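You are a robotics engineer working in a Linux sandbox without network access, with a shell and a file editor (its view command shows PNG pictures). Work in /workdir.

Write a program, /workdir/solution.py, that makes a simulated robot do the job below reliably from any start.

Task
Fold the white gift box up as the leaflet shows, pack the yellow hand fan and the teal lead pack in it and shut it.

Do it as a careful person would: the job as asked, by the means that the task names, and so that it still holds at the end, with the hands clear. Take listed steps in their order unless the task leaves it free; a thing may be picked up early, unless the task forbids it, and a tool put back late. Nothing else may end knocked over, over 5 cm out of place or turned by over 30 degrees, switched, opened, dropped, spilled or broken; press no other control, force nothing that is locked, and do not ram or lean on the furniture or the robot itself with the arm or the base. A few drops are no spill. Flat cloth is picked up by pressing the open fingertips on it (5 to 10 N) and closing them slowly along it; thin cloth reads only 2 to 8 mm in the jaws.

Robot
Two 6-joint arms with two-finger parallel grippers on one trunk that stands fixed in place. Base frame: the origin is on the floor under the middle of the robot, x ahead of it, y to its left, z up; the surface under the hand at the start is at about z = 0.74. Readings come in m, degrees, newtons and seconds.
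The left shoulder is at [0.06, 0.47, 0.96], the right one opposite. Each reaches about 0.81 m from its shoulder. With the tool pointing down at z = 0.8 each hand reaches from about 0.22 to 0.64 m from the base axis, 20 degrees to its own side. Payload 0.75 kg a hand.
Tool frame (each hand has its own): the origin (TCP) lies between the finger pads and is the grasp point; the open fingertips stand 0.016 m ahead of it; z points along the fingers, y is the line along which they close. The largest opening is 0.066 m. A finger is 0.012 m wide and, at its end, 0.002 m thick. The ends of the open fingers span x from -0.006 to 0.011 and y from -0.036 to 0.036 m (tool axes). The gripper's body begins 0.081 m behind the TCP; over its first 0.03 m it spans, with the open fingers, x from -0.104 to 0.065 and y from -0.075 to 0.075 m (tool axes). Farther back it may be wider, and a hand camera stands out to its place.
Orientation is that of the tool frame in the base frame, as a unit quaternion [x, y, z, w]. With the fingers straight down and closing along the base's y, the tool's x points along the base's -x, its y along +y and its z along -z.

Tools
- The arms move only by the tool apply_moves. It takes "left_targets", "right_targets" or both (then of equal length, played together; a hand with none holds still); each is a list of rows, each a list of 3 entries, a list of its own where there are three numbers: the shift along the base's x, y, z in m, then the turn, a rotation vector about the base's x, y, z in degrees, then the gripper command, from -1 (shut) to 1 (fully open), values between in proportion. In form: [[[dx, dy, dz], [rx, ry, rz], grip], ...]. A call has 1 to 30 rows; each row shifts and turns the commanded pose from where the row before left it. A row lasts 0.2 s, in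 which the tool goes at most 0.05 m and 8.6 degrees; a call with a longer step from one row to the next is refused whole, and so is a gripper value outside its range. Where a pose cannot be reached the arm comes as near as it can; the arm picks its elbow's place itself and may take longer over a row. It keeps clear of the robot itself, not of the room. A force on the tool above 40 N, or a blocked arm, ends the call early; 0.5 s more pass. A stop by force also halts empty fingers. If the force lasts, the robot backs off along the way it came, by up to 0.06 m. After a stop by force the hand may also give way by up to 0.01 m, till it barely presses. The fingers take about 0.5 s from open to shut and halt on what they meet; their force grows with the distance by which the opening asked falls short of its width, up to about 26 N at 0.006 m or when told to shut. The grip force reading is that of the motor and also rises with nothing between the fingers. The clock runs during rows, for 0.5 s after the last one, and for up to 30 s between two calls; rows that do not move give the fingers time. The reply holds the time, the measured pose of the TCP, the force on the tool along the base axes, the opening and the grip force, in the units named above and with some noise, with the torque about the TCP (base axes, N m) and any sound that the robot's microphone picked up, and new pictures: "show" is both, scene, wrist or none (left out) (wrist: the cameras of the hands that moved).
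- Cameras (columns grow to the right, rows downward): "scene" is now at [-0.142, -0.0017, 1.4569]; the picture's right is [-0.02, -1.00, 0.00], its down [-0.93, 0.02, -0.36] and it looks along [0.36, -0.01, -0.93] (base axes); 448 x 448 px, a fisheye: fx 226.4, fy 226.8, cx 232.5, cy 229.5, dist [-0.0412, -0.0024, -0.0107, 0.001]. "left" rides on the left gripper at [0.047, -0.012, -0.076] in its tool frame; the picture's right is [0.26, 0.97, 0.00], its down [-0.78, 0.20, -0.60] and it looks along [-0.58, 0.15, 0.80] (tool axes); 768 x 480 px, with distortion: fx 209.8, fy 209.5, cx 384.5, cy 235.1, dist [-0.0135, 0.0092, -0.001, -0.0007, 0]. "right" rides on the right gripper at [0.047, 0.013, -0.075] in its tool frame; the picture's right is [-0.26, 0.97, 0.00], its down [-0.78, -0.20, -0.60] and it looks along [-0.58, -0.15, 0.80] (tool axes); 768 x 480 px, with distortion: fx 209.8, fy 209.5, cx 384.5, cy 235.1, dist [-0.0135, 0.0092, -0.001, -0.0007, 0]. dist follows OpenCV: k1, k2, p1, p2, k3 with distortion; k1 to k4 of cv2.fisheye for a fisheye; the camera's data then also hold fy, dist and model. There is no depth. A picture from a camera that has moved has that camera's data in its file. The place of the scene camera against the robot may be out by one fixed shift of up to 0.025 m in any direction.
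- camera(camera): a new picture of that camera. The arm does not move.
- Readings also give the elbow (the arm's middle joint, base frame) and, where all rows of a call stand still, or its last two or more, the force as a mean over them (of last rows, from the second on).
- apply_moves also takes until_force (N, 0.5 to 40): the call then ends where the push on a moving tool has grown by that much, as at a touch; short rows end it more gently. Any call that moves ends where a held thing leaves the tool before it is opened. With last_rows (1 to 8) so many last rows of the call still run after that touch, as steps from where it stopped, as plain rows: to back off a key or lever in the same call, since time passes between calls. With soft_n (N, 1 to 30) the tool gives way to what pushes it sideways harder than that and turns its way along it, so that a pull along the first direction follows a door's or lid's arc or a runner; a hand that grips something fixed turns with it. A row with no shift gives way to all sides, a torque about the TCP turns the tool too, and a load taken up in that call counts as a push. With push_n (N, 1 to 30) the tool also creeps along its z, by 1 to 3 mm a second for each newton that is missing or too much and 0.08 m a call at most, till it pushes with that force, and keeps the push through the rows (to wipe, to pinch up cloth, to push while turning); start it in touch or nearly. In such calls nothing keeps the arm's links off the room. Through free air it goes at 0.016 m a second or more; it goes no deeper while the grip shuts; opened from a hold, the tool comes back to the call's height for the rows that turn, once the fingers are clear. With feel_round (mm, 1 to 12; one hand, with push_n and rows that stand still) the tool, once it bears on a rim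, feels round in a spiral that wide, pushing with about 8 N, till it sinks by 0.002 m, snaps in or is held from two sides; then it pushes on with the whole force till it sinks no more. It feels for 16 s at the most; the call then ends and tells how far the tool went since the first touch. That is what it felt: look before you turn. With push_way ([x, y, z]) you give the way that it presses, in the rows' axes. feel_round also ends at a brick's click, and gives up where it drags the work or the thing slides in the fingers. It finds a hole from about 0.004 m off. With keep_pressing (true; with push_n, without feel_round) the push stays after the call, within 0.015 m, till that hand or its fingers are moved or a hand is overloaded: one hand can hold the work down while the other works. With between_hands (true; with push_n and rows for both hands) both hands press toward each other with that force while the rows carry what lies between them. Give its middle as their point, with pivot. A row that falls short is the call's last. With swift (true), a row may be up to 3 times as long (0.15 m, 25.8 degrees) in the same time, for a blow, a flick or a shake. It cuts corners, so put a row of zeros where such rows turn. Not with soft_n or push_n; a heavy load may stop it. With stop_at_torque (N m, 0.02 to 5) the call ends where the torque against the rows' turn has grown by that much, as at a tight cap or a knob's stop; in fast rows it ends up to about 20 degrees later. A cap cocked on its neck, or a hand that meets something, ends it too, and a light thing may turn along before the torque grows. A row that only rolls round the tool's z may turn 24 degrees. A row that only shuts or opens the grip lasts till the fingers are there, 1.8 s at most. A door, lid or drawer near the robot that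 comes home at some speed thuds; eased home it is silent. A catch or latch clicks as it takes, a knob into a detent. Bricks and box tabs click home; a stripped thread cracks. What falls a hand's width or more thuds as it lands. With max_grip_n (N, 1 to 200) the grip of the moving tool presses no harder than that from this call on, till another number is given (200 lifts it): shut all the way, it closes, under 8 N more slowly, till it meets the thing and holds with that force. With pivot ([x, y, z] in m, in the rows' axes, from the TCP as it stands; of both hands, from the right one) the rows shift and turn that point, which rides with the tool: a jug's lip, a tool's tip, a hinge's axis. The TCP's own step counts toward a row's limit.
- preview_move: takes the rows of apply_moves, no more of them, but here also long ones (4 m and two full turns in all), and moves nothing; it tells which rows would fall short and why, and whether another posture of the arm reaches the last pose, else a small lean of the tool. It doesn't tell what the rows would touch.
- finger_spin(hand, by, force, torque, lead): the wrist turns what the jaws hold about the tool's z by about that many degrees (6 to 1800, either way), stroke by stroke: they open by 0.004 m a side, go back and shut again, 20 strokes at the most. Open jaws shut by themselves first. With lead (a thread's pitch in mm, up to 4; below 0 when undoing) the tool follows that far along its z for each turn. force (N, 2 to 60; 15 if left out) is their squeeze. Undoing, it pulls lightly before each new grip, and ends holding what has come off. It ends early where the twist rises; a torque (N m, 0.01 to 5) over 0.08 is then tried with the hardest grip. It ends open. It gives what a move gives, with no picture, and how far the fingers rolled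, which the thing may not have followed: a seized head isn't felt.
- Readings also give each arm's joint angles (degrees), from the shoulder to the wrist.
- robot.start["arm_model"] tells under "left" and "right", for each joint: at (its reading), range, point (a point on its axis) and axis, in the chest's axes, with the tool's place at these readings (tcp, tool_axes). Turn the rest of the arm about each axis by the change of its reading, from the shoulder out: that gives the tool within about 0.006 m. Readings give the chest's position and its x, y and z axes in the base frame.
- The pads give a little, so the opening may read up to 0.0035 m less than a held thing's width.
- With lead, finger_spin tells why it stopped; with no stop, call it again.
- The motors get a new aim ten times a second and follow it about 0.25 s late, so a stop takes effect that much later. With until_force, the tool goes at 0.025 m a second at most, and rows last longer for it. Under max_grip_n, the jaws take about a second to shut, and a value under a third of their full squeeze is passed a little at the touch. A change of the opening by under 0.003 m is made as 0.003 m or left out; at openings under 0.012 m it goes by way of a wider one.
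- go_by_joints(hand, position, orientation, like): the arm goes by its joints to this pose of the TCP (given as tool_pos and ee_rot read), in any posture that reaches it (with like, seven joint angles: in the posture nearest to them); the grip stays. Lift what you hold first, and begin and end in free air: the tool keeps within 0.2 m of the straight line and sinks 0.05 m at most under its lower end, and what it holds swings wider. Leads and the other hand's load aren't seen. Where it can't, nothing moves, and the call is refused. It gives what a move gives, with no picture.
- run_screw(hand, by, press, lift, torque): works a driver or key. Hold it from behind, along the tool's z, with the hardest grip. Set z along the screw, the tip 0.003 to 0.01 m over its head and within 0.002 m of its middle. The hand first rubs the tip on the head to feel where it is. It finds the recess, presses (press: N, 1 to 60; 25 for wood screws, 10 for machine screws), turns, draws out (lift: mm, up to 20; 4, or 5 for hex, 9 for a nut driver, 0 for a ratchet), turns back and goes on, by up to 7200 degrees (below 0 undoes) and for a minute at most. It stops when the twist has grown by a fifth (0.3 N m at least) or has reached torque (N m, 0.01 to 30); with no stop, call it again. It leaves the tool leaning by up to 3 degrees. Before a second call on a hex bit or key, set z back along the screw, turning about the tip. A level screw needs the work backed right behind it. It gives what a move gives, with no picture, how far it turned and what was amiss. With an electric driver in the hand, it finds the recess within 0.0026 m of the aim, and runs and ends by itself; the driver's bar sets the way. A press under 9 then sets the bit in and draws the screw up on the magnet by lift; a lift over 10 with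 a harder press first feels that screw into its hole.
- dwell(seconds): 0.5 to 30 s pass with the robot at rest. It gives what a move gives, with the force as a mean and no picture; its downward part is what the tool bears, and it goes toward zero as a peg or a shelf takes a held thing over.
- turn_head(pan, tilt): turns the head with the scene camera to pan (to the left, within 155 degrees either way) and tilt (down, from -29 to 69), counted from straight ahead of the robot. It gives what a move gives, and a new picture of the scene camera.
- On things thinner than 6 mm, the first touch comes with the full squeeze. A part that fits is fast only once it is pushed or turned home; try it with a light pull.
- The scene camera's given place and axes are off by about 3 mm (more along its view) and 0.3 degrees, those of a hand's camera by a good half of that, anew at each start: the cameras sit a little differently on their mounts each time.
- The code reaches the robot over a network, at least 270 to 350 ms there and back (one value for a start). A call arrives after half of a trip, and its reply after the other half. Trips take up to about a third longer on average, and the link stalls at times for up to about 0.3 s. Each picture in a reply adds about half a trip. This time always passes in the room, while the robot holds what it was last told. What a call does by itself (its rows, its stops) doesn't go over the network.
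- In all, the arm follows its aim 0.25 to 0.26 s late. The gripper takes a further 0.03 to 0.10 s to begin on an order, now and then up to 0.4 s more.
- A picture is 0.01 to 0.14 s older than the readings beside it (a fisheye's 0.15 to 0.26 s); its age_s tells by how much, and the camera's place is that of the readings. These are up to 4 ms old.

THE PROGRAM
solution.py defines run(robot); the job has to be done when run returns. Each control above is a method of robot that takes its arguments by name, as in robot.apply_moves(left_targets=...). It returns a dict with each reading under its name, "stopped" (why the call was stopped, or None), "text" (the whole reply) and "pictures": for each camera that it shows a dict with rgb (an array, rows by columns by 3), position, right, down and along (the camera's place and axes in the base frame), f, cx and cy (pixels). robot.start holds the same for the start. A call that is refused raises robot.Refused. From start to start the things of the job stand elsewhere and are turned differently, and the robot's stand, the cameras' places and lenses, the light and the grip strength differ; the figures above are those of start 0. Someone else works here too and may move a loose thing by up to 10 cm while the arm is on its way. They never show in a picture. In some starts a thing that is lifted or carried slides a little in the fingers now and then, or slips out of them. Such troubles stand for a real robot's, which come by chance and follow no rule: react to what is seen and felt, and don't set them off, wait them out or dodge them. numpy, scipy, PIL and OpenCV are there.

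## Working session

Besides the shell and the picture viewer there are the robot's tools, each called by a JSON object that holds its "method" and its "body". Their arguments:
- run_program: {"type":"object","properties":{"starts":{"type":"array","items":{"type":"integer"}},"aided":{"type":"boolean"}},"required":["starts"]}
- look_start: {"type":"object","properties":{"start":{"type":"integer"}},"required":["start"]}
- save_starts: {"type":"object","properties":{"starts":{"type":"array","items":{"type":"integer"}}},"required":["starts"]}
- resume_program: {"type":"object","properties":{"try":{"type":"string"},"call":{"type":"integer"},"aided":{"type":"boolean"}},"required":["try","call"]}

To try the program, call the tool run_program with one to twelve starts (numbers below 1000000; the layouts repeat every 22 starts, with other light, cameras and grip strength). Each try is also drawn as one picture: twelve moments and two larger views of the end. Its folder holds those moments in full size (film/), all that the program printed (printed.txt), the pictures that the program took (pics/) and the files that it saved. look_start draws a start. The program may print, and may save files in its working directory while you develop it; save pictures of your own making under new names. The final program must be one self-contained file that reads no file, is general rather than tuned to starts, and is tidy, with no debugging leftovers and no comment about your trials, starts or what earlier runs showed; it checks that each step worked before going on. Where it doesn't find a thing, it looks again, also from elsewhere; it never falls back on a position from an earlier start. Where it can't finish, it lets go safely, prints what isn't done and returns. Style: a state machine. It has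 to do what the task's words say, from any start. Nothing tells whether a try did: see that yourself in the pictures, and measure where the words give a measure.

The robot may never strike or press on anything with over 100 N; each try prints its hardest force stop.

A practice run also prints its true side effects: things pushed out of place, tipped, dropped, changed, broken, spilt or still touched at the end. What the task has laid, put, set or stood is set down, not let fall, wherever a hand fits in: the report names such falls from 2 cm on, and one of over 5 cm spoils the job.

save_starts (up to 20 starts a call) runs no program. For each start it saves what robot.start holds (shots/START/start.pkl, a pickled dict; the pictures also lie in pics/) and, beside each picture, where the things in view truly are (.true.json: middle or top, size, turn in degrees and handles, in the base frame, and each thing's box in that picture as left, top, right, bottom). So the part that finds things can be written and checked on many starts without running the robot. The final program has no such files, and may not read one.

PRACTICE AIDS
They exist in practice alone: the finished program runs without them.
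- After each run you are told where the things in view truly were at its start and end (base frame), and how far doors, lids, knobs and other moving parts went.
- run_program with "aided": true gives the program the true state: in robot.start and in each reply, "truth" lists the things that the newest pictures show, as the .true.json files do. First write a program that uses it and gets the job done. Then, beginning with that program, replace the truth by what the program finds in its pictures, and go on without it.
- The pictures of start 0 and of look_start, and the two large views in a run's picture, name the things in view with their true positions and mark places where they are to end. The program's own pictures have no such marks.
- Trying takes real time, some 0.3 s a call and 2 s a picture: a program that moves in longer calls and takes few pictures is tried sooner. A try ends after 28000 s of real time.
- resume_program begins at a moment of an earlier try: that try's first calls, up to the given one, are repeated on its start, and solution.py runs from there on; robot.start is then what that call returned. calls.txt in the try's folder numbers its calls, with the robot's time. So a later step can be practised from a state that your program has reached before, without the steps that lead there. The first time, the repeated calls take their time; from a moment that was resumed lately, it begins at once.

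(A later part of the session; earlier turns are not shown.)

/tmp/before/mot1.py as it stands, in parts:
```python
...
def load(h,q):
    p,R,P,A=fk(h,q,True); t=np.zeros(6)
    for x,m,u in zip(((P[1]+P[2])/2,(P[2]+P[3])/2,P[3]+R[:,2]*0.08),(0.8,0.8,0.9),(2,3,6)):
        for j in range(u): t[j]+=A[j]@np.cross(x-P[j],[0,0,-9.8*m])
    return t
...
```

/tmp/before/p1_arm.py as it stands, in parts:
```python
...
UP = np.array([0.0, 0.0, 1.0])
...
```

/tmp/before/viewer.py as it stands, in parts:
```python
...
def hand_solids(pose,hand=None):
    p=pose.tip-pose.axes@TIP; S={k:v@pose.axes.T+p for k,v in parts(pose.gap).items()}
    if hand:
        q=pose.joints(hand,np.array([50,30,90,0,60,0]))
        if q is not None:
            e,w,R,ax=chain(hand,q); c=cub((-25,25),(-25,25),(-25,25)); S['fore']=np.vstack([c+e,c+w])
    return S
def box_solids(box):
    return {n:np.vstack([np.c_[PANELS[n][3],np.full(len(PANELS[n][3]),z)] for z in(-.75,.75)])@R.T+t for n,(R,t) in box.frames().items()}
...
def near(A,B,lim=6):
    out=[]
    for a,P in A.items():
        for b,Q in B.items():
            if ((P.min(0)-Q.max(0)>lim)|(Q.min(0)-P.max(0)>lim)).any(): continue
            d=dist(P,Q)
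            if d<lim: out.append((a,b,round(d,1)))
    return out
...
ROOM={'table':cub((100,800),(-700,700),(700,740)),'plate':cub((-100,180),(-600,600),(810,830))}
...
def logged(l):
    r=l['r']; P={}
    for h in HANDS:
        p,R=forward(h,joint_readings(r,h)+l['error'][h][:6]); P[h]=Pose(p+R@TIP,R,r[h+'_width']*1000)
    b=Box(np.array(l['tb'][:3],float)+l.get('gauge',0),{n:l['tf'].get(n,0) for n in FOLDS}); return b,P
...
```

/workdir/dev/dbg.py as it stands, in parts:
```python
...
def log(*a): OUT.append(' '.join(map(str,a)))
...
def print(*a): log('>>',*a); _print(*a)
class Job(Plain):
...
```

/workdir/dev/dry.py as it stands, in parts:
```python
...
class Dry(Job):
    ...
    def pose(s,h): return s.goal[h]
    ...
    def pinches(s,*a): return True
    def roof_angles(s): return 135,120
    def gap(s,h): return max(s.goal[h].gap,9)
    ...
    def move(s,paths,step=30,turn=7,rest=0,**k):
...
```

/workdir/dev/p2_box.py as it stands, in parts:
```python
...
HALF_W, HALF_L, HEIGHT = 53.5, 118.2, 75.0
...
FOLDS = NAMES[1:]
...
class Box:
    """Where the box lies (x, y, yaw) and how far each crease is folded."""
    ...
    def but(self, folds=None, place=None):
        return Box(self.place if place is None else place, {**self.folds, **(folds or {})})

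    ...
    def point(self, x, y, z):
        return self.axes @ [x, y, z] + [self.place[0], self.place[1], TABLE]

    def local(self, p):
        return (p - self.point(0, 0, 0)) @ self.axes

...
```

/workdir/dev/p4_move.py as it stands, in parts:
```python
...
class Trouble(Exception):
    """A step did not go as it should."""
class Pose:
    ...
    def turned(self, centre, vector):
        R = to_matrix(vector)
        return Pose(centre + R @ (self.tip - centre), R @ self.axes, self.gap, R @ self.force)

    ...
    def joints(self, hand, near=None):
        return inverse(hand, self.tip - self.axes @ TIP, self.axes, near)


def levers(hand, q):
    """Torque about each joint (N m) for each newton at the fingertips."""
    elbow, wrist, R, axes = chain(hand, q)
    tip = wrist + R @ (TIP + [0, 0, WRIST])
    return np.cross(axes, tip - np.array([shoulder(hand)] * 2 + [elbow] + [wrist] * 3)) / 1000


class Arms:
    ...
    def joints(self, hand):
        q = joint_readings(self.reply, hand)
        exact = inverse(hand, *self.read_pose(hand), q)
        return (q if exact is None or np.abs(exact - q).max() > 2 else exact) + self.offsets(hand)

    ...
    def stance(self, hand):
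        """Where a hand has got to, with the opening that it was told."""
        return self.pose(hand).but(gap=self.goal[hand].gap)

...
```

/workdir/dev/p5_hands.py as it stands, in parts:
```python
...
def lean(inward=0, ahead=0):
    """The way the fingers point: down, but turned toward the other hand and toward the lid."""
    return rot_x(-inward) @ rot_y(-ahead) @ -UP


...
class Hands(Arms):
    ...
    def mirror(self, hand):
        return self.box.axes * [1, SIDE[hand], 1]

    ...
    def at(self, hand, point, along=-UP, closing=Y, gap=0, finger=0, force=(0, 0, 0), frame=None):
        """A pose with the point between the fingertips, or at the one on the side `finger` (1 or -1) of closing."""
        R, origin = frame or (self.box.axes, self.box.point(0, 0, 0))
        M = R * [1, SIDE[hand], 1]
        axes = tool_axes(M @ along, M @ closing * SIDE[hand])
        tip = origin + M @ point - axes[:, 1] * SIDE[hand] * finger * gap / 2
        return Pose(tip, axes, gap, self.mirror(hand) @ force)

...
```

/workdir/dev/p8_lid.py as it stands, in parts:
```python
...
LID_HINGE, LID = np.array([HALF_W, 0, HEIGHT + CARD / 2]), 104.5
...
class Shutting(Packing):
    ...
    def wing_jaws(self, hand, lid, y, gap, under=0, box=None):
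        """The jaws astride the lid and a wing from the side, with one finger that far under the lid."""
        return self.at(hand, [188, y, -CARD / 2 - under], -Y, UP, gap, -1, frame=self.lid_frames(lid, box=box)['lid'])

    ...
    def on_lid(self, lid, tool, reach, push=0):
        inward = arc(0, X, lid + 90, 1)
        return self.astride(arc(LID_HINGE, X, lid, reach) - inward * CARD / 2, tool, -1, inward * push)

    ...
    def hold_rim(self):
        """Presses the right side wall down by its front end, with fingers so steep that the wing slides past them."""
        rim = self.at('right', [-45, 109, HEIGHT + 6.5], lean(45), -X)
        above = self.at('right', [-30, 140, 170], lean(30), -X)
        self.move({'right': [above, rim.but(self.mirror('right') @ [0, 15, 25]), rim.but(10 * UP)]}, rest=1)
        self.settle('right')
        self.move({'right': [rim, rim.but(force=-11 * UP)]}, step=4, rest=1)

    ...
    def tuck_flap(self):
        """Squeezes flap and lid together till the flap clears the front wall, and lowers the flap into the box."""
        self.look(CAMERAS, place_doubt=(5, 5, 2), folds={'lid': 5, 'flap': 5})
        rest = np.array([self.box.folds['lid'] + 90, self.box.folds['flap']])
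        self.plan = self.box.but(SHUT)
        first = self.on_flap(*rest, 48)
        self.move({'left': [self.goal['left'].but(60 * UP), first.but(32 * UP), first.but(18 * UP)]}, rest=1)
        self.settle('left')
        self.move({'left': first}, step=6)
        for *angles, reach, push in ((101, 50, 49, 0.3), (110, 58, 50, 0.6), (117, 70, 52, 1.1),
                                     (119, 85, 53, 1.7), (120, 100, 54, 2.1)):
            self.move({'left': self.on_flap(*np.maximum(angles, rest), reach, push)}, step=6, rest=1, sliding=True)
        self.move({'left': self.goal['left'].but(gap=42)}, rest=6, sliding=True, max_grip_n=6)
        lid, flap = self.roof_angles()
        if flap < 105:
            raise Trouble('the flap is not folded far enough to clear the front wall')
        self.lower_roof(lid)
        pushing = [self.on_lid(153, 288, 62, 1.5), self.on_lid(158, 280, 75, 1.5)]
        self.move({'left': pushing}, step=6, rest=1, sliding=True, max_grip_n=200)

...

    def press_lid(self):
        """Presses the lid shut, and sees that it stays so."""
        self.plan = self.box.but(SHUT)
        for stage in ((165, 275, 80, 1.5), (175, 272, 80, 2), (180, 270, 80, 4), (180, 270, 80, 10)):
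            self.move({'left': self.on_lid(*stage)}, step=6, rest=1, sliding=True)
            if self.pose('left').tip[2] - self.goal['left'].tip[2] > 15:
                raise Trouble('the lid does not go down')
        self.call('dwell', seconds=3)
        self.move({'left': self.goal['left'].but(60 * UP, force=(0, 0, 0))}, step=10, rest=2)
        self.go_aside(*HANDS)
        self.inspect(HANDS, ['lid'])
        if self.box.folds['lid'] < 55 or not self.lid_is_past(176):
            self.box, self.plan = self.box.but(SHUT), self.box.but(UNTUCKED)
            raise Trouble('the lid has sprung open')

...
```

```bash
cd /workdir; cat > dev/q7.py <<'E'
"""tuck statistics"""
import sys,glob
exec(open('/workdir/dev/viewer.py').read().split("if __name__")[0])
np.set_printoptions(precision=1,suppress=True,linewidth=200)
for d in sorted(glob.glob(f'/workdir/runs/{sys.argv[1]}*_start*')):
    try: L=pickle.load(open(d+'/log.pkl','rb')); T=open(d+'/dbg.txt').read().split('\n')
    except Exception: continue
    a=[int(t.split()[-2]) for t in T if t.startswith('== tuck')]; b=[int(t.split()[-2]) for t in T if t.startswith('== press')]
    if not a or not b: continue
    S=[l for l in L if a[0]<l['n']<=b[0] and l['tb']]
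    k=[i for i,l in enumerate(S) if l['tag'].startswith('lower')][0]-1
    bx,P=logged(S[k]); S2=[l for l in S[k:] if l['control']=='apply_moves']
    lag=[logged(l)[1]['left'].tip[2]-l['goal']['left']['tip'][2] for l in S2[1:-1]]
    print(d.split('start')[1].rjust(3),'rim',bx.local(P['right'].tip).round(),'rw %.0f'%S[k]['tf']['right wing'],'dx',S2[-1]['tb'][0]-S[0]['tb'][0],'lid',*['%.0f'%l['tf']['lid'] for l in S2],'| flap',*['%.0f'%l['tf']['flap'] for l in S2],'| lag',*['%.0f'%x for x in lag],'| stops',sum(bool(l['r']['stopped']) for l in S[k:]))
E
python3 dev/q7.py 086; sed -n '/== swing the lid/,$p' runs/086_start108/dbg.txt | sed 's/fan=([^)]*)//; s/pack=([^)]*)//' | cut -c1-150 | head -75
```

```text
100 rim [ -48. -106.   78.] rw 94 dx 1 lid 28 38 46 49 54 59 64 64 65 66 | flap 113 113 110 106 109 111 113 112 112 106 | lag 2 6 4 3 3 2 2 1 | stops 1
102 rim [ -49. -112.   79.] rw 92 dx 0 lid 42 46 50 54 58 62 62 62 68 | flap 113 113 113 113 113 113 113 113 105 | lag 1 1 2 2 1 2 3 | stops 0
104 rim [ -46. -107.   77.] rw 94 dx 11 lid 31 37 42 45 50 50 66 66 72 | flap 113 113 113 113 113 113 106 106 104 | lag 2 2 8 10 9 -0 -0 | stops 1
105 rim [ -47. -111.   80.] rw 94 dx 5 lid 44 47 52 56 61 65 64 64 70 | flap 109 107 107 108 109 109 105 105 104 | lag 3 3 3 3 3 3 3 | stops 0
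106 rim [ -46. -108.   77.] rw 95 dx 4 lid 29 36 40 45 50 54 61 62 66 | flap 113 113 113 113 113 113 113 113 106 | lag 1 2 4 4 5 -1 -2 | stops 0
107 rim [ -47. -110.   79.] rw 95 dx 10 lid 36 44 44 48 53 59 66 64 64 70 | flap 113 109 111 113 113 113 113 106 106 105 | lag 6 3 6 6 5 3 1 0 | stops 1
108 rim [ -47. -108.   77.] rw 93 dx -2 lid 33 34 40 43 43 43 48 48 65 | flap 123 121 123 124 125 128 126 126 75 | lag 4 4 3 7 12 8 8 | stops 0
109 rim [ -48. -112.   81.] rw 96 dx 1 lid 36 38 42 44 49 56 62 63 63 67 | flap 113 112 112 113 113 113 113 113 113 106 | lag 6 7 4 6 5 2 1 1 | stops 1
 39 rim [ -49. -111.   80.] rw 94 dx 6 lid 45 47 52 57 62 66 65 65 69 | flap 111 109 110 110 110 111 104 104 105 | lag 4 4 5 4 5 5 5 | stops 0
 42 rim [ -47. -109.   76.] rw 92 dx 7 lid 42 45 50 54 59 64 63 63 69 | flap 113 111 111 112 112 112 106 106 105 | lag 3 3 2 2 1 0 0 | stops 0
 47 rim [ -49. -114.   80.] rw 96 dx -1 lid 30 35 40 45 52 60 61 61 64 | flap 113 113 113 113 113 113 113 113 107 | lag 5 7 7 7 4 4 3 | stops 0
 99 rim [ -49. -108.   77.] rw 93 dx -1 lid 30 31 37 42 43 43 54 66 | flap 121 120 120 120 121 121 122 106 | lag 5 6 7 11 12 4 | stops 0
== swing the lid over 293 t693
#294 swing_lid l e[ 0 -2  0] |  front=90
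#295 swing_lid l e[ 1  1 -3] w0.9 | box=(379,7,0.0,1) lid=-39 
#296 unclamp_wi<swing_lid r e[-1 -2  1] | box=(381,8,0.0,0)  lid=-37 rw=93
#297 hold_rim<swing_lid r e[-1 -1  0] | 
#298 hold_rim<swing_lid r e[-3  2 -4] | box=(377,8,2.0,2)  flap=5 lid=-42  ri=90
#299 swing_lid l e[-1 -1  0] w0.9 | flap=20 lid=-18  ri=88 rt=92
#300 swing_lid l e[-1 -1  1] w0.9 | box=(378,6,1.0,1)  flap=49 lid=4
#301 swing_lid l e[-3  0  0] w0.9 | flap=73 lid=19  ri=86 rt=94
#302 swing_lid l e[-2  0  0] w0.9 | flap=95 lid=28 
#303 swing_lid l e[-2 -1 -1] w0.9 | box=(380,5,0.0,0)  flap=72 lid=20 ri=84 rt=97
#304 swing_lid l e[-2  0 -1] w0.9 | flap=56 lid=14
#305 swing_lid l e[ 0  0 -1] | flap=49 lid=5
== tuck the flap in 305 t724
  look(369) 308 t724 [375.   0.  -1.] err [ 0.4  0.9 -0.4] lid=5/5 flap=51/49 lw=90/93 rw=90/93
#309 tuck_flap l e[1 2 4] | 
#310 settle<tuck_flap l e[ 1  1 -3] | 
#311 tuck_flap l e[1 0 0] | 
#312 tuck_flap l e[1 1 3] | lid=9
#313 tuck_flap l e[1 1 3] | box=(378,4,1.0,0) flap=51 lid=20
#314 tuck_flap l e[1 1 2] | flap=61 lid=30
#315 tuck_flap l e[ 2  2 -1] | flap=81 lid=34
#316 tuck_flap l e[ 6  5 -2] | flap=106 lid=36
#317 tuck_flap l e[ 8  6 -4] | back=89 flap=123 lid=33
  . roof 122 124
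#318 lower_roof<tuck_flap l e[1 1 4] | flap=121
#319 lower_roof<tuck_flap l e[2 1 3] | flap=123 lid=40
#320 lower_roof<tuck_flap l e[3 2 3] | lid=43
#321 lower_roof<tuck_flap l e[6 2 8] | flap=125
#322 lower_roof<tuck_flap l e[ 9  1 11] | flap=128 rw=95
#323 lower_roof<tuck_flap r e[ 0 -1 -1] |  flap=126 lid=48 rw=93
#324 lower_roof<tuck_flap l e[5 1 7] | 
  . roof 140 127
#325 tuck_flap l e[-3  2  0] | back=91 box=(377,2,1.0,0) flap=75 lid=65 
== press the lid shut 325 t760
#326 press_lid l e[-2  1 -2] | lid=74
#327 press_lid l e[-2  2 -2] | flap=73 lid=84
#328 press_lid l e[-2  2  0] | flap=64 lid=87
#329 press_lid l e[-2  3 -1] | flap=60
#331 press_lid l e[1 0 2] | lid=49
#332 travel<press_lid | lid=37
  insp(279+4572* 278+4809 228+4847) 334 t776 [374.  -3.   0.] err [ 1.2 -1.1 -0.5] lid=115/37 flap=90/61 lw=90/93 rw=89/93
>> Trouble in "press the lid shut": the lid has sprung open.
#340 back_off<take_stock l e[0 1 0] r e[0 0 0] | 
#341 back_off<take_stock l e[-1  1 -1] r e[ 0  0 -2] | 
  insp(498+9852* 494+9851 591+9677) 345 t798 [374.  -3.   0.] err [ 1.2 -1.4 -0.5] lid=39/37 flap=56/61 lw=90/93 rw=91/93
== return to the lid 345 t798
#349 hold_rim<return_to_ r e[-2  0  0] | rw=95
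#350 hold_rim<return_to_ r e[-2  3 -3] | rw=93
== tuck the flap in 350 t820
  look(404) 353 t820 [374.  -3.   0.] err [ 0.7 -0.3 -0.5] lid=38/37 flap=57/61 lw=90/93 rw=91/93
#354 tuck_flap l e[ 0  0 -1] |  
#355 tuck_flap l e[0 0 0] | 
#356 tuck_flap l e[0 0 1] | 
#357 tuck_flap l e[1 1 1] | 
#358 tuck_flap l e[ 1  2 -3] | flap=72 
#359 tuck_flap l e[ 5  5 -4] | flap=90 lid=41
#360 tuck_flap l e[ 8  6 -2] | flap=110
#361 tuck_flap l e[12  6 -2] | back=89 flap=129
  . roof 132 131
#362 lower_roof<tuck_flap l e[1 1 3] | 
#363 lower_roof<tuck_flap l e[1 1 2] | lid=46
#364 lower_roof<tuck_flap l e[1 1 2] | lid=49
#365 lower_roof<tuck_flap l e[2 1 2] | lid=52
#366 lower_roof<tuck_flap l e[2 1 2] | lid=55
#367 lower_roof<tuck_flap r e[-1  0 -1] | 
#368 lower_roof<tuck_flap l e[2 1 3] | 
  . roof 145 132
#369 tuck_flap l e[-3  0  0] | back=91 flap=107 lid=66
== press the lid shut 369 t853
#370 press_lid l e[-3  1 -3] | flap=102 lid=75
#371 press_lid l e[-3  2 -3] | flap=94 lid=85
#372 press_lid l e[-2  4 -5] | flap=88 lid=91
#373 press_lid l e[-2  5 -6] | 
#375 press_lid l e[1 0 2] | 
```

```bash
cd /workdir; cat > dev/t21.py <<'E'
import sys,os
exec(open('/workdir/dev/dry.py').read().split("if __name__=='__main__':\n    a=sys")[0])
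np.set_printoptions(precision=1,suppress=True,linewidth=200)
m=Dry((374,0,0)); ims=[]
m.box=Box((374,0,0),{n:90. for n in FOLDS}|{'lid':6,'flap':48,'right wing':92})
print('wing',m.wing_jaws('right',55,160,50,6).joints('right'),'above',m.at('right', [-30, 140, 170], lean(30), -X).joints('right'))
for L,c in((75,UP),(75,-UP)):
    p=m.at('right',[-44,113,HEIGHT+3.3],lean(L),c); S=hand_solids(p,'right'); q=p.joints('right'); print(L,q,'levers',levers('right',q)@UP*11)
    W={}
    for lid,flap in((55,0),(75,20),(95,50),(108,75),(116,98),(122,113),(130,113),(138,113),(147,113),(147,108)):
        for a,b,d in near(S,box_solids(m.box.but({'lid':lid-90,'flap':flap}))|ROOM,30):
            if b in('lid','flap','right wing') or a[0]!='f': W[a+'/'+b]=min(W.get(a+'/'+b,(99,)),(d,lid,flap))
    print('   ',W)
print('old',levers('right',m.at('right',[-45,108,82],lean(67),-X).joints('right'))@UP*11)
E
python3 dev/t21.py
```

```text
wing [ 13.7  43.9 107.1 102.1  83.4  63.4] above [ 37.8   8.1 112.6  33.9  45.2 106.5]
75 [ 29.   37.  128.  114.5  68.2 104.2] levers [ 0.  -4.5 -2.   0.5  2.2 -0. ]
    {'f+1/right wing': (3.9, 147, 108), 'f-1/right wing': (3.3, 147, 108), 'f+1/flap': (8.8, 147, 113), 'f-1/flap': (7.5, 147, 113)}
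75 [ 28.6  37.2 127.  113.8  68.  -75.1] levers [ 0.  -4.5 -2.   0.6  2.2  0. ]
    {'f+1/right wing': (3.3, 147, 108), 'f-1/right wing': (3.9, 147, 108), 'f+1/flap': (7.5, 147, 113), 'f-1/flap': (8.8, 147, 113)}
old [ 0.  -4.6 -2.3  0.7  2.  -0. ]
```

```bash
cd /workdir; python3 - <<'E'
p='dev/p8_lid.py'; s=open(p).read()
s=s.replace('''        """Presses the right side wall down by its front end, with fingers so steep that the wing slides past them."""
        rim = self.at('right', [-45, 109, HEIGHT + 6.5], lean(45), -X)
''','''        """Presses the right side wall down by its outer edge, out of the wing's way."""
        rim = self.at('right', [-42, 112.5, HEIGHT + 4.3], lean(75), UP)
''')
old=s[s.index("        lid, flap = self.roof_angles()\n        if flap < 105"):s.index("    def press_lid")]
new='''        if self.roof_angles()[1] < 105:
            raise Trouble('the flap is not folded far enough to clear the front wall')
        self.move({'left': self.stance('left').but(force=self.box.axes @ [0.3, 0, -1.2])}, sliding=True)
        self.lower_roof(9)
        rim = self.goal['right'].but(force=(0, 0, 0))
        self.move({'right': [rim, rim.but(self.mirror('right') @ [0, 40, 30])]}, step=15)
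        if not self.lower_roof(14):
            raise Trouble('the lid is stuck')
        pushing = [self.on_lid(153, 288, 62, 1.5), self.on_lid(158, 280, 75, 1.5)]
        self.move({'left': pushing}, step=6, rest=1, sliding=True, max_grip_n=200)

    def lower_roof(self, lag):
        """Turns the squeezed lid and flap down, and says if the flap got in before the hand was lag mm behind."""
        for _ in range(10):
            if self.roof_angles()[0] > 145:
                return True
            if self.pose('left').tip[2] - self.goal['left'].tip[2] > lag:
                break
            lowered = self.goal['left'].turned(self.box.point(*LID_HINGE), -4.5 * self.box.axes @ Y)
            self.move({'left': lowered}, step=6, rest=1, sliding=True)
        return False

'''
s=s.replace(old,new)
open(p,'w').write(s)
p='dev/dry.py'; s=open(p).read(); s=s.replace("def roof_angles(s): return 135,120","def roof_angles(s): return Job.roof_angles(s)[0],120"); open(p,'w').write(s)
E
dev/dall 0,5 "swing,tuck,press"; F=1 dev/dall 1 "swing,tuck"; ./mr b1
```

```text
0 (365, -142, -29)
  240 travel<press_lid {lf-1/flap: 0.0}
5 (341, 78, -24)
  250 travel<press_lid {lf-1/flap: 0.0}
1 (305, -15, -31)
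  234 tuck_flap {lrail/flap: 0.0, ld405/flap: 0.0}
  235 tuck_flap {lrail/flap: 0.0, ld405/flap: 0.0}
  236 tuck_flap {lrail/flap: 0.0, ld405/flap: 0.0}
  237 tuck_flap {lrail/flap: 0.0, ld405/flap: 0.0}
  238 lower_roof<tuck_flap {lrail/flap: 0.0, lcam/flap: 2.2, ld405/flap: 0.0, lbody/flap: 1.7}
  239 lower_roof<tuck_flap {lrail/flap: 0.0, lcam/flap: 0.0, ld405/flap: 0.0, lbody/flap: 0.0}
  240 lower_roof<tuck_flap {lrail/flap: 0.0, lcam/flap: 0.0, ld405/flap: 0.0, lbody/flap: 0.0}
  241 lower_roof<tuck_flap {lrail/flap: 0.0, lbody/flap: 1.3}
  242 lower_roof<tuck_flap {lrail/flap: 0.0}
  243 tuck_flap {lrail/flap: 0.0}
  244 tuck_flap {lrail/flap: 0.0}
```

```bash
cd /workdir; ls; wc -l dev/p*.py; cat dev/p8_lid.py
```

```text
__pycache__
all_left.png
all_scene.png
dev
dev_bak_065
dev_bak_072
dev_bak_075
dev_bak_079
dev_bak_080
dev_bak_084
dev_bak_085
geo.py
mk
mr
pics
runs
shots
sol_082.py
solution.py
start0
tab.py
v.png
  125 dev/p1_arm.py
  122 dev/p2_box.py
  286 dev/p3_see.py
  119 dev/p3t_things.py
  197 dev/p4_move.py
  179 dev/p5_hands.py
  319 dev/p6_job.py
  215 dev/p7_pack.py
  169 dev/p8_lid.py
   99 dev/p9_run.py
 1830 total

# ---------------------------------------------------------------- shutting
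# The left hand works the lid while the right one holds the box. Lid angles here are counted from the table behind
# the box: 90 is upright and 180 shut. The lid has no catch: the spring of the flap against the front wall holds it.

LID_HINGE, LID = np.array([HALF_W, 0, HEIGHT + CARD / 2]), 104.5
STAND = np.array([374.0, 0, 0])
SHUT = {'lid': 90, 'flap': 90}
UNTUCKED = {'lid': 38, 'flap': 50}      # how the lid springs back if it was pressed with the flap outside


class Shutting(Packing):

    def lid_frames(self, lid, flap=0, box=None):
        return (box or self.box).but({'lid': lid - 90, 'flap': flap}).frames()

    def wing_jaws(self, hand, lid, y, gap, under=0, box=None):
        """The jaws astride the lid and a wing from the side, with one finger that far under the lid."""
        return self.at(hand, [188, y, -CARD / 2 - under], -Y, UP, gap, -1, frame=self.lid_frames(lid, box=box)['lid'])

    def flap_grip(self, lid, flap, gap=0, out=0):
        return self.at('left', [271, 95 + out, 0], -Y, UP, gap, frame=self.lid_frames(lid, flap)['flap'])

    def astride(self, point, tool, finger, force):
        """Open jaws over the edge between lid and flap, with the front (1) or the rear (-1) fingertip at the point."""
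        along = arc(0, X, tool, 1) * cos(27) - Y * sin(27)
        return self.at('left', point - 22 * Y + 2.8 * UP, along, arc(0, X, tool - 90, 1), OPEN, finger, force)

    def on_flap(self, lid, flap, reach, push=0):
        inward = arc(0, X, lid + flap + 90, 1)
        point = arc(arc(LID_HINGE, X, lid, LID), X, lid + flap, reach) - inward * CARD / 2
        return self.astride(point, 270, 1, inward * push)

    def on_lid(self, lid, tool, reach, push=0):
        inward = arc(0, X, lid + 90, 1)
        return self.astride(arc(LID_HINGE, X, lid, reach) - inward * CARD / 2, tool, -1, inward * push)

    def roof_angles(self):
        """The lid's angle and the flap's fold, from the two fingertips that squeeze them."""
        def touching(hinge, tip):
            x, _, z = tip - hinge
            return atan2(z, x) % 360 + atan2(2.7, np.hypot(x, z))

        pose = self.pose('left')
        tips = [self.box.local(pose.tip + s * pose.axes[:, 1] * pose.gap / 2) for s in (1, -1)]
        front, rear = sorted(tips, key=lambda tip: tip[0])
        lid = touching(LID_HINGE, rear)
        return lid, touching(arc(LID_HINGE, X, lid, LID), front) - lid

    def fold_wings(self):
        """Squeezes both wings onto the lid, sets the box square by them, and raises the lid."""
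        def clamp(hand, lid, box=None):
            return self.wing_jaws(hand, lid, 84, 10, box=box)

        self.confirm()
        lid = self.box.folds['lid'] + 90
        self.plan = self.box.but({'lid': -36}, STAND)
        self.travel({hand: self.wing_jaws(hand, lid, 160, 58, 14) for hand in HANDS})
        self.move({hand: [self.wing_jaws(hand, lid, 104, 58, 14), self.wing_jaws(hand, lid + 10, 84, 44),
                          clamp(hand, max(lid, 22))] for hand in HANDS}, step=10, rest=3)
        stages = self.box.on_the_way(STAND, 4)
        self.move({hand: [clamp(hand, 22, box) for box in stages] for hand in HANDS}, step=6, turn=2, rest=1)
        self.move({hand: [clamp(hand, angle, self.plan) for angle in (33, 44, 55)] for hand in HANDS}, step=8, rest=1)
        self.box = self.plan
        self.unclamp_wing('left')
        self.box.folds.update({'left wing': 90, 'right wing': 160})
        self.look(['scene', 'left'], place_doubt=(6, 6, 3), folds={'lid': 5})
        self.box.folds['right wing'] = 90
        if abs(self.box.folds['lid'] + 36) > 15:
            raise Trouble('the lid has not come up')

    def unclamp_wing(self, hand):
        leaving = [self.wing_jaws(hand, 55, *at) for at in ((84, 44, 3), (112, 50, 6), (160, 50, 6))]
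        self.move({hand: leaving}, step=8, sliding=True)

    def hold_rim(self):
        """Presses the right side wall down by its outer edge, out of the wing's way."""
        rim = self.at('right', [-42, 112.5, HEIGHT + 4.3], lean(75), UP)
        above = self.at('right', [-30, 140, 170], lean(30), -X)
        self.move({'right': [above, rim.but(self.mirror('right') @ [0, 15, 25]), rim.but(10 * UP)]}, rest=1)
        self.settle('right')
        self.move({'right': [rim, rim.but(force=-11 * UP)]}, step=4, rest=1)

    def swing_lid(self):
        """Takes the lid over by the flap, and swings it over the box while creasing the flap."""
        grip = partial(self.flap_grip, 55, self.box.folds['flap'])
        self.move({'left': grip(60, 60)}, rest=1)
        self.settle('left')
        self.move({'left': [grip(60), grip()]}, step=12, rest=3)
        self.check_pinch('left', 'flap')
        self.plan = self.box.but({'lid': 10, 'flap': 47})
        self.unclamp_wing('right')
        self.hold_rim()
        for angles in ((75, 20), (95, 50), (108, 75), (116, 98), (108, 75), (102, 58)):
            self.move({'left': self.flap_grip(*angles)}, step=10, rest=1)
            self.check_pinch('left', 'flap')
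        self.move({'left': [self.flap_grip(100, 54, 50, out) for out in (0, 45)]}, step=15, rest=1)
        self.box = self.plan

    def tuck_flap(self):
        """Squeezes flap and lid together till the flap clears the front wall, and lowers the flap into the box."""
        self.look(CAMERAS, place_doubt=(5, 5, 2), folds={'lid': 5, 'flap': 5})
        rest = np.array([self.box.folds['lid'] + 90, self.box.folds['flap']])
        self.plan = self.box.but(SHUT)
        first = self.on_flap(*rest, 48)
        self.move({'left': [self.goal['left'].but(60 * UP), first.but(32 * UP), first.but(18 * UP)]}, rest=1)
        self.settle('left')
        self.move({'left': first}, step=6)
        for *angles, reach, push in ((101, 50, 49, 0.3), (110, 58, 50, 0.6), (117, 70, 52, 1.1),
                                     (119, 85, 53, 1.7), (120, 100, 54, 2.1)):
            self.move({'left': self.on_flap(*np.maximum(angles, rest), reach, push)}, step=6, rest=1, sliding=True)
        self.move({'left': self.goal['left'].but(gap=42)}, rest=6, sliding=True, max_grip_n=6)
        if self.roof_angles()[1] < 105:
            raise Trouble('the flap is not folded far enough to clear the front wall')
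        self.move({'left': self.stance('left').but(force=self.box.axes @ [0.3, 0, -1.2])}, sliding=True)
        self.lower_roof(9)
        rim = self.goal['right'].but(force=(0, 0, 0))
        self.move({'right': [rim, rim.but(self.mirror('right') @ [0, 40, 30])]}, step=15)
        if not self.lower_roof(14):
            raise Trouble('the lid is stuck')
        pushing = [self.on_lid(153, 288, 62, 1.5), self.on_lid(158, 280, 75, 1.5)]
        self.move({'left': pushing}, step=6, rest=1, sliding=True, max_grip_n=200)

    def lower_roof(self, lag):
        """Turns the squeezed lid and flap down, and says if the flap got in before the hand was lag mm behind."""
        for _ in range(10):
            if self.roof_angles()[0] > 145:
                return True
            if self.pose('left').tip[2] - self.goal['left'].tip[2] > lag:
                break
            lowered = self.goal['left'].turned(self.box.point(*LID_HINGE), -4.5 * self.box.axes @ Y)
            self.move({'left': lowered}, step=6, rest=1, sliding=True)
        return False

    def press_lid(self):
        """Presses the lid shut, and sees that it stays so."""
        self.plan = self.box.but(SHUT)
        for stage in ((165, 275, 80, 1.5), (175, 272, 80, 2), (180, 270, 80, 4), (180, 270, 80, 10)):
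            self.move({'left': self.on_lid(*stage)}, step=6, rest=1, sliding=True)
            if self.pose('left').tip[2] - self.goal['left'].tip[2] > 15:
                raise Trouble('the lid does not go down')
        self.call('dwell', seconds=3)
        self.move({'left': self.goal['left'].but(60 * UP, force=(0, 0, 0))}, step=10, rest=2)
        self.go_aside(*HANDS)
        self.inspect(HANDS, ['lid'])
        if self.box.folds['lid'] < 55 or not self.lid_is_past(176):
            self.box, self.plan = self.box.but(SHUT), self.box.but(UNTUCKED)
            raise Trouble('the lid has sprung open')

    def lid_is_past(self, angle):
        """Looks from behind the box whether the mat shows where the lid would hide it at this angle."""
        x, y, _ = self.box.place
        self.travel({'left': within_reach('left', lookout('left', x + 60, y + 75, 130, 150))})
        view = self.view('left')
        self.go_aside('left')
        R, t = self.lid_frames(angle)['lid']
        edge = np.linspace([233, -80, 0], [233, 40, 0], 30) @ R.T + t
        return is_mat(view.colours(view.pixels(edge)[None])).mean() > 0.85

    def return_to_lid(self):
        """Picks the state to go on from by how the lid stands, and puts the hands where that state needs them."""
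        if self.box.folds['lid'] > 55 or self.box.folds['lid'] > 25 and self.lid_is_past(165):
            self.travel({'left': self.on_lid(145, 275, 80)})
            return 'press the lid shut'
        if self.box.folds['lid'] > -5 and self.box.folds['flap'] > 30:
            self.hold_rim()
            return 'tuck the flap in'
        return 'fold the wings in'
```

{"method": "run_program", "body": {"starts": [99,100,102,108,104,42,110,111,112,113,114,115], "aided": true}}

```text
start 99: the program ran to its end; ended at 809 s after 356 calls; force stops 1, the hardest at 40 N; side effects: none; picture: runs/087_start99/film.png
truly, at the start (base frame, m): white gift box middle [0.291, 0.08, 0.741], turned -77.0 degrees; yellow hand fan middle [0.433, 0.377, 0.774], turned 113.0 degrees; white gift box inside top [0.295, 0.081, 0.742], turned -77.0 degrees; teal lead pack middle [0.486, -0.211, 0.751], turned 34.0 degrees; white gift box left back ear middle [0.346, 0.236, 0.741], turned to 0.0 degrees (shut 90.0, open 0.0); white gift box left lid wing middle [0.435, 0.256, 0.741], turned to 0.0 degrees (shut 90.0, open 0.0); white gift box left outer wall middle [0.255, 0.232, 0.741], turned to -0.0 degrees (shut 90.0, open 0.0); white gift box back wall middle [0.38, 0.101, 0.741], turned to -0.0 degrees (shut 90.0, open 0.0); white gift box left wall top middle [0.246, 0.27, 0.741], turned to 0.0 degrees (shut 90.0, open 0.0); white gift box right outer wall middle [0.327, -0.072, 0.741], turned to -0.0 degrees (shut 90.0, open 0.0); white gift box right front ear middle [0.236, -0.077, 0.741], turned to -0.0 degrees (shut 90.0, open 0.0); white gift box lid middle [0.467, 0.121, 0.741], turned to -0.0 degrees (shut 90.0, open 0.0); white gift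 box right wall top middle [0.336, -0.111, 0.741], turned to 0.0 degrees (shut 90.0, open 0.0); white gift box left inner wall middle [0.237, 0.309, 0.741], turned to 0.0 degrees (shut 90.0, open 0.0); white gift box right back ear middle [0.41, -0.036, 0.741], turned to 0.0 degrees (shut 90.0, open 0.0); white gift box front wall middle [0.203, 0.059, 0.741], turned to -0.0 degrees (shut 90.0, open 0.0)
truly, at the end (base frame, m): white gift box middle [0.39, 0.003, 0.741], turned -92.0 degrees; white gift box left wall top middle [0.394, 0.119, 0.816], turned to 88.3 degrees (shut 90.0, open 0.0); white gift box right wall top middle [0.385, -0.114, 0.816], turned to 92.9 degrees (shut 90.0, open 0.0); white gift box left lid wing middle [0.395, 0.111, 0.786], turned to 92.6 degrees (shut 90.0, open 0.0); white gift box left outer wall middle [0.395, 0.121, 0.779], turned to 89.7 degrees (shut 90.0, open 0.0); white gift box right lid wing middle [0.387, -0.106, 0.786], turned to 92.7 degrees (shut 90.0, open 0.0); white gift box left inner wall middle [0.394, 0.116, 0.779], turned to 91.2 degrees (shut 90.0, open 0.0); white gift box right outer wall middle [0.385, -0.116, 0.779], turned to 89.7 degrees (shut 90.0, open 0.0); white gift box right inner wall middle [0.385, -0.111, 0.779], turned to 87.2 degrees (shut 90.0, open 0.0); white gift box lid middle [0.39, 0.002, 0.814], turned to 91.5 degrees (shut 90.0, open 0.0); white gift box back wall middle [0.443, 0.0, 0.779], turned to 90.8 degrees (shut 90.0, open 0.0); white gift box front wall middle [0.336, 0.005, 0.778], turned to 89.4 degrees (shut 90.0, open 0.0); white gift box tuck flap middle [0.338, 0.005, 0.777], turned to 88.2 degrees (shut 90.0, open 0.0); gift box leaflet middle [0.712, 0.063, 0.873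], turned -92.0 degrees; manual carton middle [0.7, -0.45, 0.795], turned -88.0 degrees
truly, parts that move: white gift box left back ear turns from 90 (shut) to 0 (open) degrees: 0 at the start, -77.5 to 150.6 on the way, 89.5 at the end; white gift box left lid wing turns from 90 (shut) to 0 (open) degrees: 0 at the start, 0 to 172 on the way, 92.6 at the end; white gift box left outer wall turns from 90 (shut) to 0 (open) degrees: -0 at the start, -0 to 90 on the way, 89.7 at the end; white gift box back wall turns from 90 (shut) to 0 (open) degrees: -0 at the start, -0 to 166.2 on the way, 90.8 at the end; white gift box left wall top turns from 90 (shut) to 0 (open) degrees: 0 at the start, -1.8 to 95.4 on the way, 88.3 at the end; white gift box right outer wall turns from 90 (shut) to 0 (open) degrees: -0 at the start, -0.1 to 90.3 on the way, 89.7 at the end; white gift box right front ear turns from 90 (shut) to 0 (open) degrees: -0 at the start, -76 to 163.3 on the way, 89.5 at the end; white gift box lid turns from 90 (shut) to 0 (open) degrees: -0 at the start, -140 to 91.5 on the way, 91.5 at the end
Done: the box is folded, packed and shut.
n356 real 783 (390, 3, -2.0, 0) lid=92

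start 100: the program ran to its end; ended at 774 s after 354 calls; force stops 0; side effects: none; picture: runs/087_start100/film.png
truly, at the start (base frame, m): white gift box middle [0.318, 0.058, 0.741], turned -96.0 degrees; yellow hand fan middle [0.437, 0.383, 0.774], turned 13.0 degrees; white gift box inside top [0.322, 0.058, 0.742], turned -96.0 degrees; teal lead pack middle [0.57, -0.195, 0.751], turned 61.0 degrees; white gift box left back ear middle [0.42, 0.188, 0.741], turned to 0.0 degrees (shut 90.0, open 0.0); white gift box left outer wall middle [0.333, 0.213, 0.741], turned to -0.0 degrees (shut 90.0, open 0.0); white gift box left wall top middle [0.337, 0.253, 0.741], turned to 0.0 degrees (shut 90.0, open 0.0); white gift box left inner wall middle [0.341, 0.292, 0.741], turned to 0.0 degrees (shut 90.0, open 0.0); white gift box left lid wing middle [0.511, 0.178, 0.741], turned to 0.0 degrees (shut 90.0, open 0.0); white gift box left front ear middle [0.243, 0.206, 0.741], turned to -0.0 degrees (shut 90.0, open 0.0); white gift box back wall middle [0.408, 0.049, 0.741], turned to -0.0 degrees (shut 90.0, open 0.0); white gift box lid middle [0.498, 0.04, 0.741], turned to -0.0 degrees (shut 90.0, open 0.0); white gift box front wall middle [0.228, 0.067, 0.741], turned to -0.0 degrees (shut 90.0, open 0.0); white gift box tuck flap middle [0.584, 0.032, 0.741], turned to -0.0 degrees (shut 90.0, open 0.0); white gift box right back ear middle [0.393, -0.09, 0.741], turned to 0.0 degrees (shut 90.0, open 0.0); gift box leaflet middle [0.757, 0.068, 0.873], turned -89.0 degrees
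truly, at the end (base frame, m): white gift box middle [0.378, -0.011, 0.741], turned -93.0 degrees; white gift box right wall top middle [0.373, -0.127, 0.816], turned to 90.9 degrees (shut 90.0, open 0.0); white gift box left wall top middle [0.384, 0.105, 0.816], turned to 87.7 degrees (shut 90.0, open 0.0); white gift box right lid wing middle [0.374, -0.119, 0.786], turned to 94.6 degrees (shut 90.0, open 0.0); white gift box right outer wall middle [0.373, -0.13, 0.779], turned to 89.7 degrees (shut 90.0, open 0.0); white gift box left lid wing middle [0.384, 0.097, 0.786], turned to 93.0 degrees (shut 90.0, open 0.0); white gift box left outer wall middle [0.384, 0.107, 0.779], turned to 89.7 degrees (shut 90.0, open 0.0); white gift box right inner wall middle [0.373, -0.124, 0.779], turned to 88.5 degrees (shut 90.0, open 0.0); white gift box left inner wall middle [0.384, 0.102, 0.779], turned to 91.8 degrees (shut 90.0, open 0.0); white gift box lid middle [0.378, -0.011, 0.814], turned to 91.3 degrees (shut 90.0, open 0.0); white gift box back wall middle [0.431, -0.014, 0.779], turned to 91.0 degrees (shut 90.0, open 0.0); white gift box front wall middle [0.324, -0.009, 0.778], turned to 89.3 degrees (shut 90.0, open 0.0); white gift box tuck flap middle [0.326, -0.009, 0.777], turned to 88.4 degrees (shut 90.0, open 0.0); gift box leaflet middle [0.757, 0.068, 0.873], turned -89.0 degrees
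truly, parts that move: white gift box left back ear turns from 90 (shut) to 0 (open) degrees: 0 at the start, -73.4 to 154.2 on the way, 89.5 at the end; white gift box left outer wall turns from 90 (shut) to 0 (open) degrees: -0 at the start, -0.1 to 90.3 on the way, 89.7 at the end; white gift box left wall top turns from 90 (shut) to 0 (open) degrees: 0 at the start, -3.4 to 98.5 on the way, 87.7 at the end; white gift box left inner wall turns from 90 (shut) to 0 (open) degrees: 0 at the start, 0 to 106.9 on the way, 91.8 at the end; white gift box left lid wing turns from 90 (shut) to 0 (open) degrees: 0 at the start, 0 to 172 on the way, 93 at the end; white gift box left front ear turns from 90 (shut) to 0 (open) degrees: -0 at the start, -76.6 to 165.3 on the way, 89.5 at the end; white gift box back wall turns from 90 (shut) to 0 (open) degrees: -0 at the start, -0 to 164.8 on the way, 91 at the end; white gift box lid turns from 90 (shut) to 0 (open) degrees: -0 at the start, -140 to 91.3 on the way, 91.3 at the end
Done: the box is folded, packed and shut.
n354 real 748 (378, -11, -3.0, 0) lid=91

start 102: the program ran to its end; ended at 729 s after 331 calls; force stops 0; side effects: none; picture: runs/087_start102/film.png
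truly, at the start (base frame, m): white gift box middle [0.254, 0.021, 0.741], turned -85.0 degrees; yellow hand fan middle [0.25, 0.371, 0.774], turned 147.0 degrees; white gift box inside top [0.258, 0.022, 0.742], turned -85.0 degrees; teal lead pack middle [0.374, -0.389, 0.751], turned -11.0 degrees; white gift box right back ear middle [0.355, -0.11, 0.741], turned to 0.0 degrees (shut 90.0, open 0.0); white gift box right outer wall middle [0.268, -0.134, 0.741], turned to -0.0 degrees (shut 90.0, open 0.0); white gift box right wall top middle [0.271, -0.174, 0.741], turned to 0.0 degrees (shut 90.0, open 0.0); white gift box right inner wall middle [0.275, -0.213, 0.741], turned to 0.0 degrees (shut 90.0, open 0.0); white gift box right lid wing middle [0.446, -0.1, 0.741], turned to 0.0 degrees (shut 90.0, open 0.0); white gift box right front ear middle [0.177, -0.125, 0.741], turned to -0.0 degrees (shut 90.0, open 0.0); white gift box back wall middle [0.345, 0.029, 0.741], turned to -0.0 degrees (shut 90.0, open 0.0); white gift box left outer wall middle [0.24, 0.177, 0.741], turned to -0.0 degrees (shut 90.0, open 0.0); white gift box left back ear middle [0.331, 0.168, 0.741], turned to 0.0 degrees (shut 90.0, open 0.0); white gift box lid middle [0.434, 0.037, 0.741], turned to -0.0 degrees (shut 90.0, open 0.0); white gift box left wall top middle [0.237, 0.217, 0.741], turned to 0.0 degrees (shut 90.0, open 0.0); white gift box left front ear middle [0.153, 0.153, 0.741], turned to -0.0 degrees (shut 90.0, open 0.0)
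truly, at the end (base frame, m): white gift box middle [0.385, 0.002, 0.741], turned -91.0 degrees; white gift box left wall top middle [0.387, 0.118, 0.816], turned to 88.8 degrees (shut 90.0, open 0.0); white gift box right wall top middle [0.382, -0.114, 0.816], turned to 88.3 degrees (shut 90.0, open 0.0); white gift box left lid wing middle [0.388, 0.11, 0.786], turned to 93.7 degrees (shut 90.0, open 0.0); white gift box left outer wall middle [0.387, 0.12, 0.779], turned to 89.7 degrees (shut 90.0, open 0.0); white gift box left inner wall middle [0.387, 0.115, 0.779], turned to 90.6 degrees (shut 90.0, open 0.0); white gift box right lid wing middle [0.384, -0.106, 0.786], turned to 93.9 degrees (shut 90.0, open 0.0); white gift box right outer wall middle [0.382, -0.117, 0.779], turned to 89.7 degrees (shut 90.0, open 0.0); white gift box right inner wall middle [0.382, -0.111, 0.779], turned to 91.2 degrees (shut 90.0, open 0.0); white gift box lid middle [0.385, 0.002, 0.814], turned to 91.4 degrees (shut 90.0, open 0.0); white gift box back wall middle [0.438, 0.001, 0.779], turned to 90.8 degrees (shut 90.0, open 0.0); white gift box front wall middle [0.331, 0.003, 0.778], turned to 89.4 degrees (shut 90.0, open 0.0); gift box leaflet middle [0.712, -0.028, 0.873], turned -93.0 degrees
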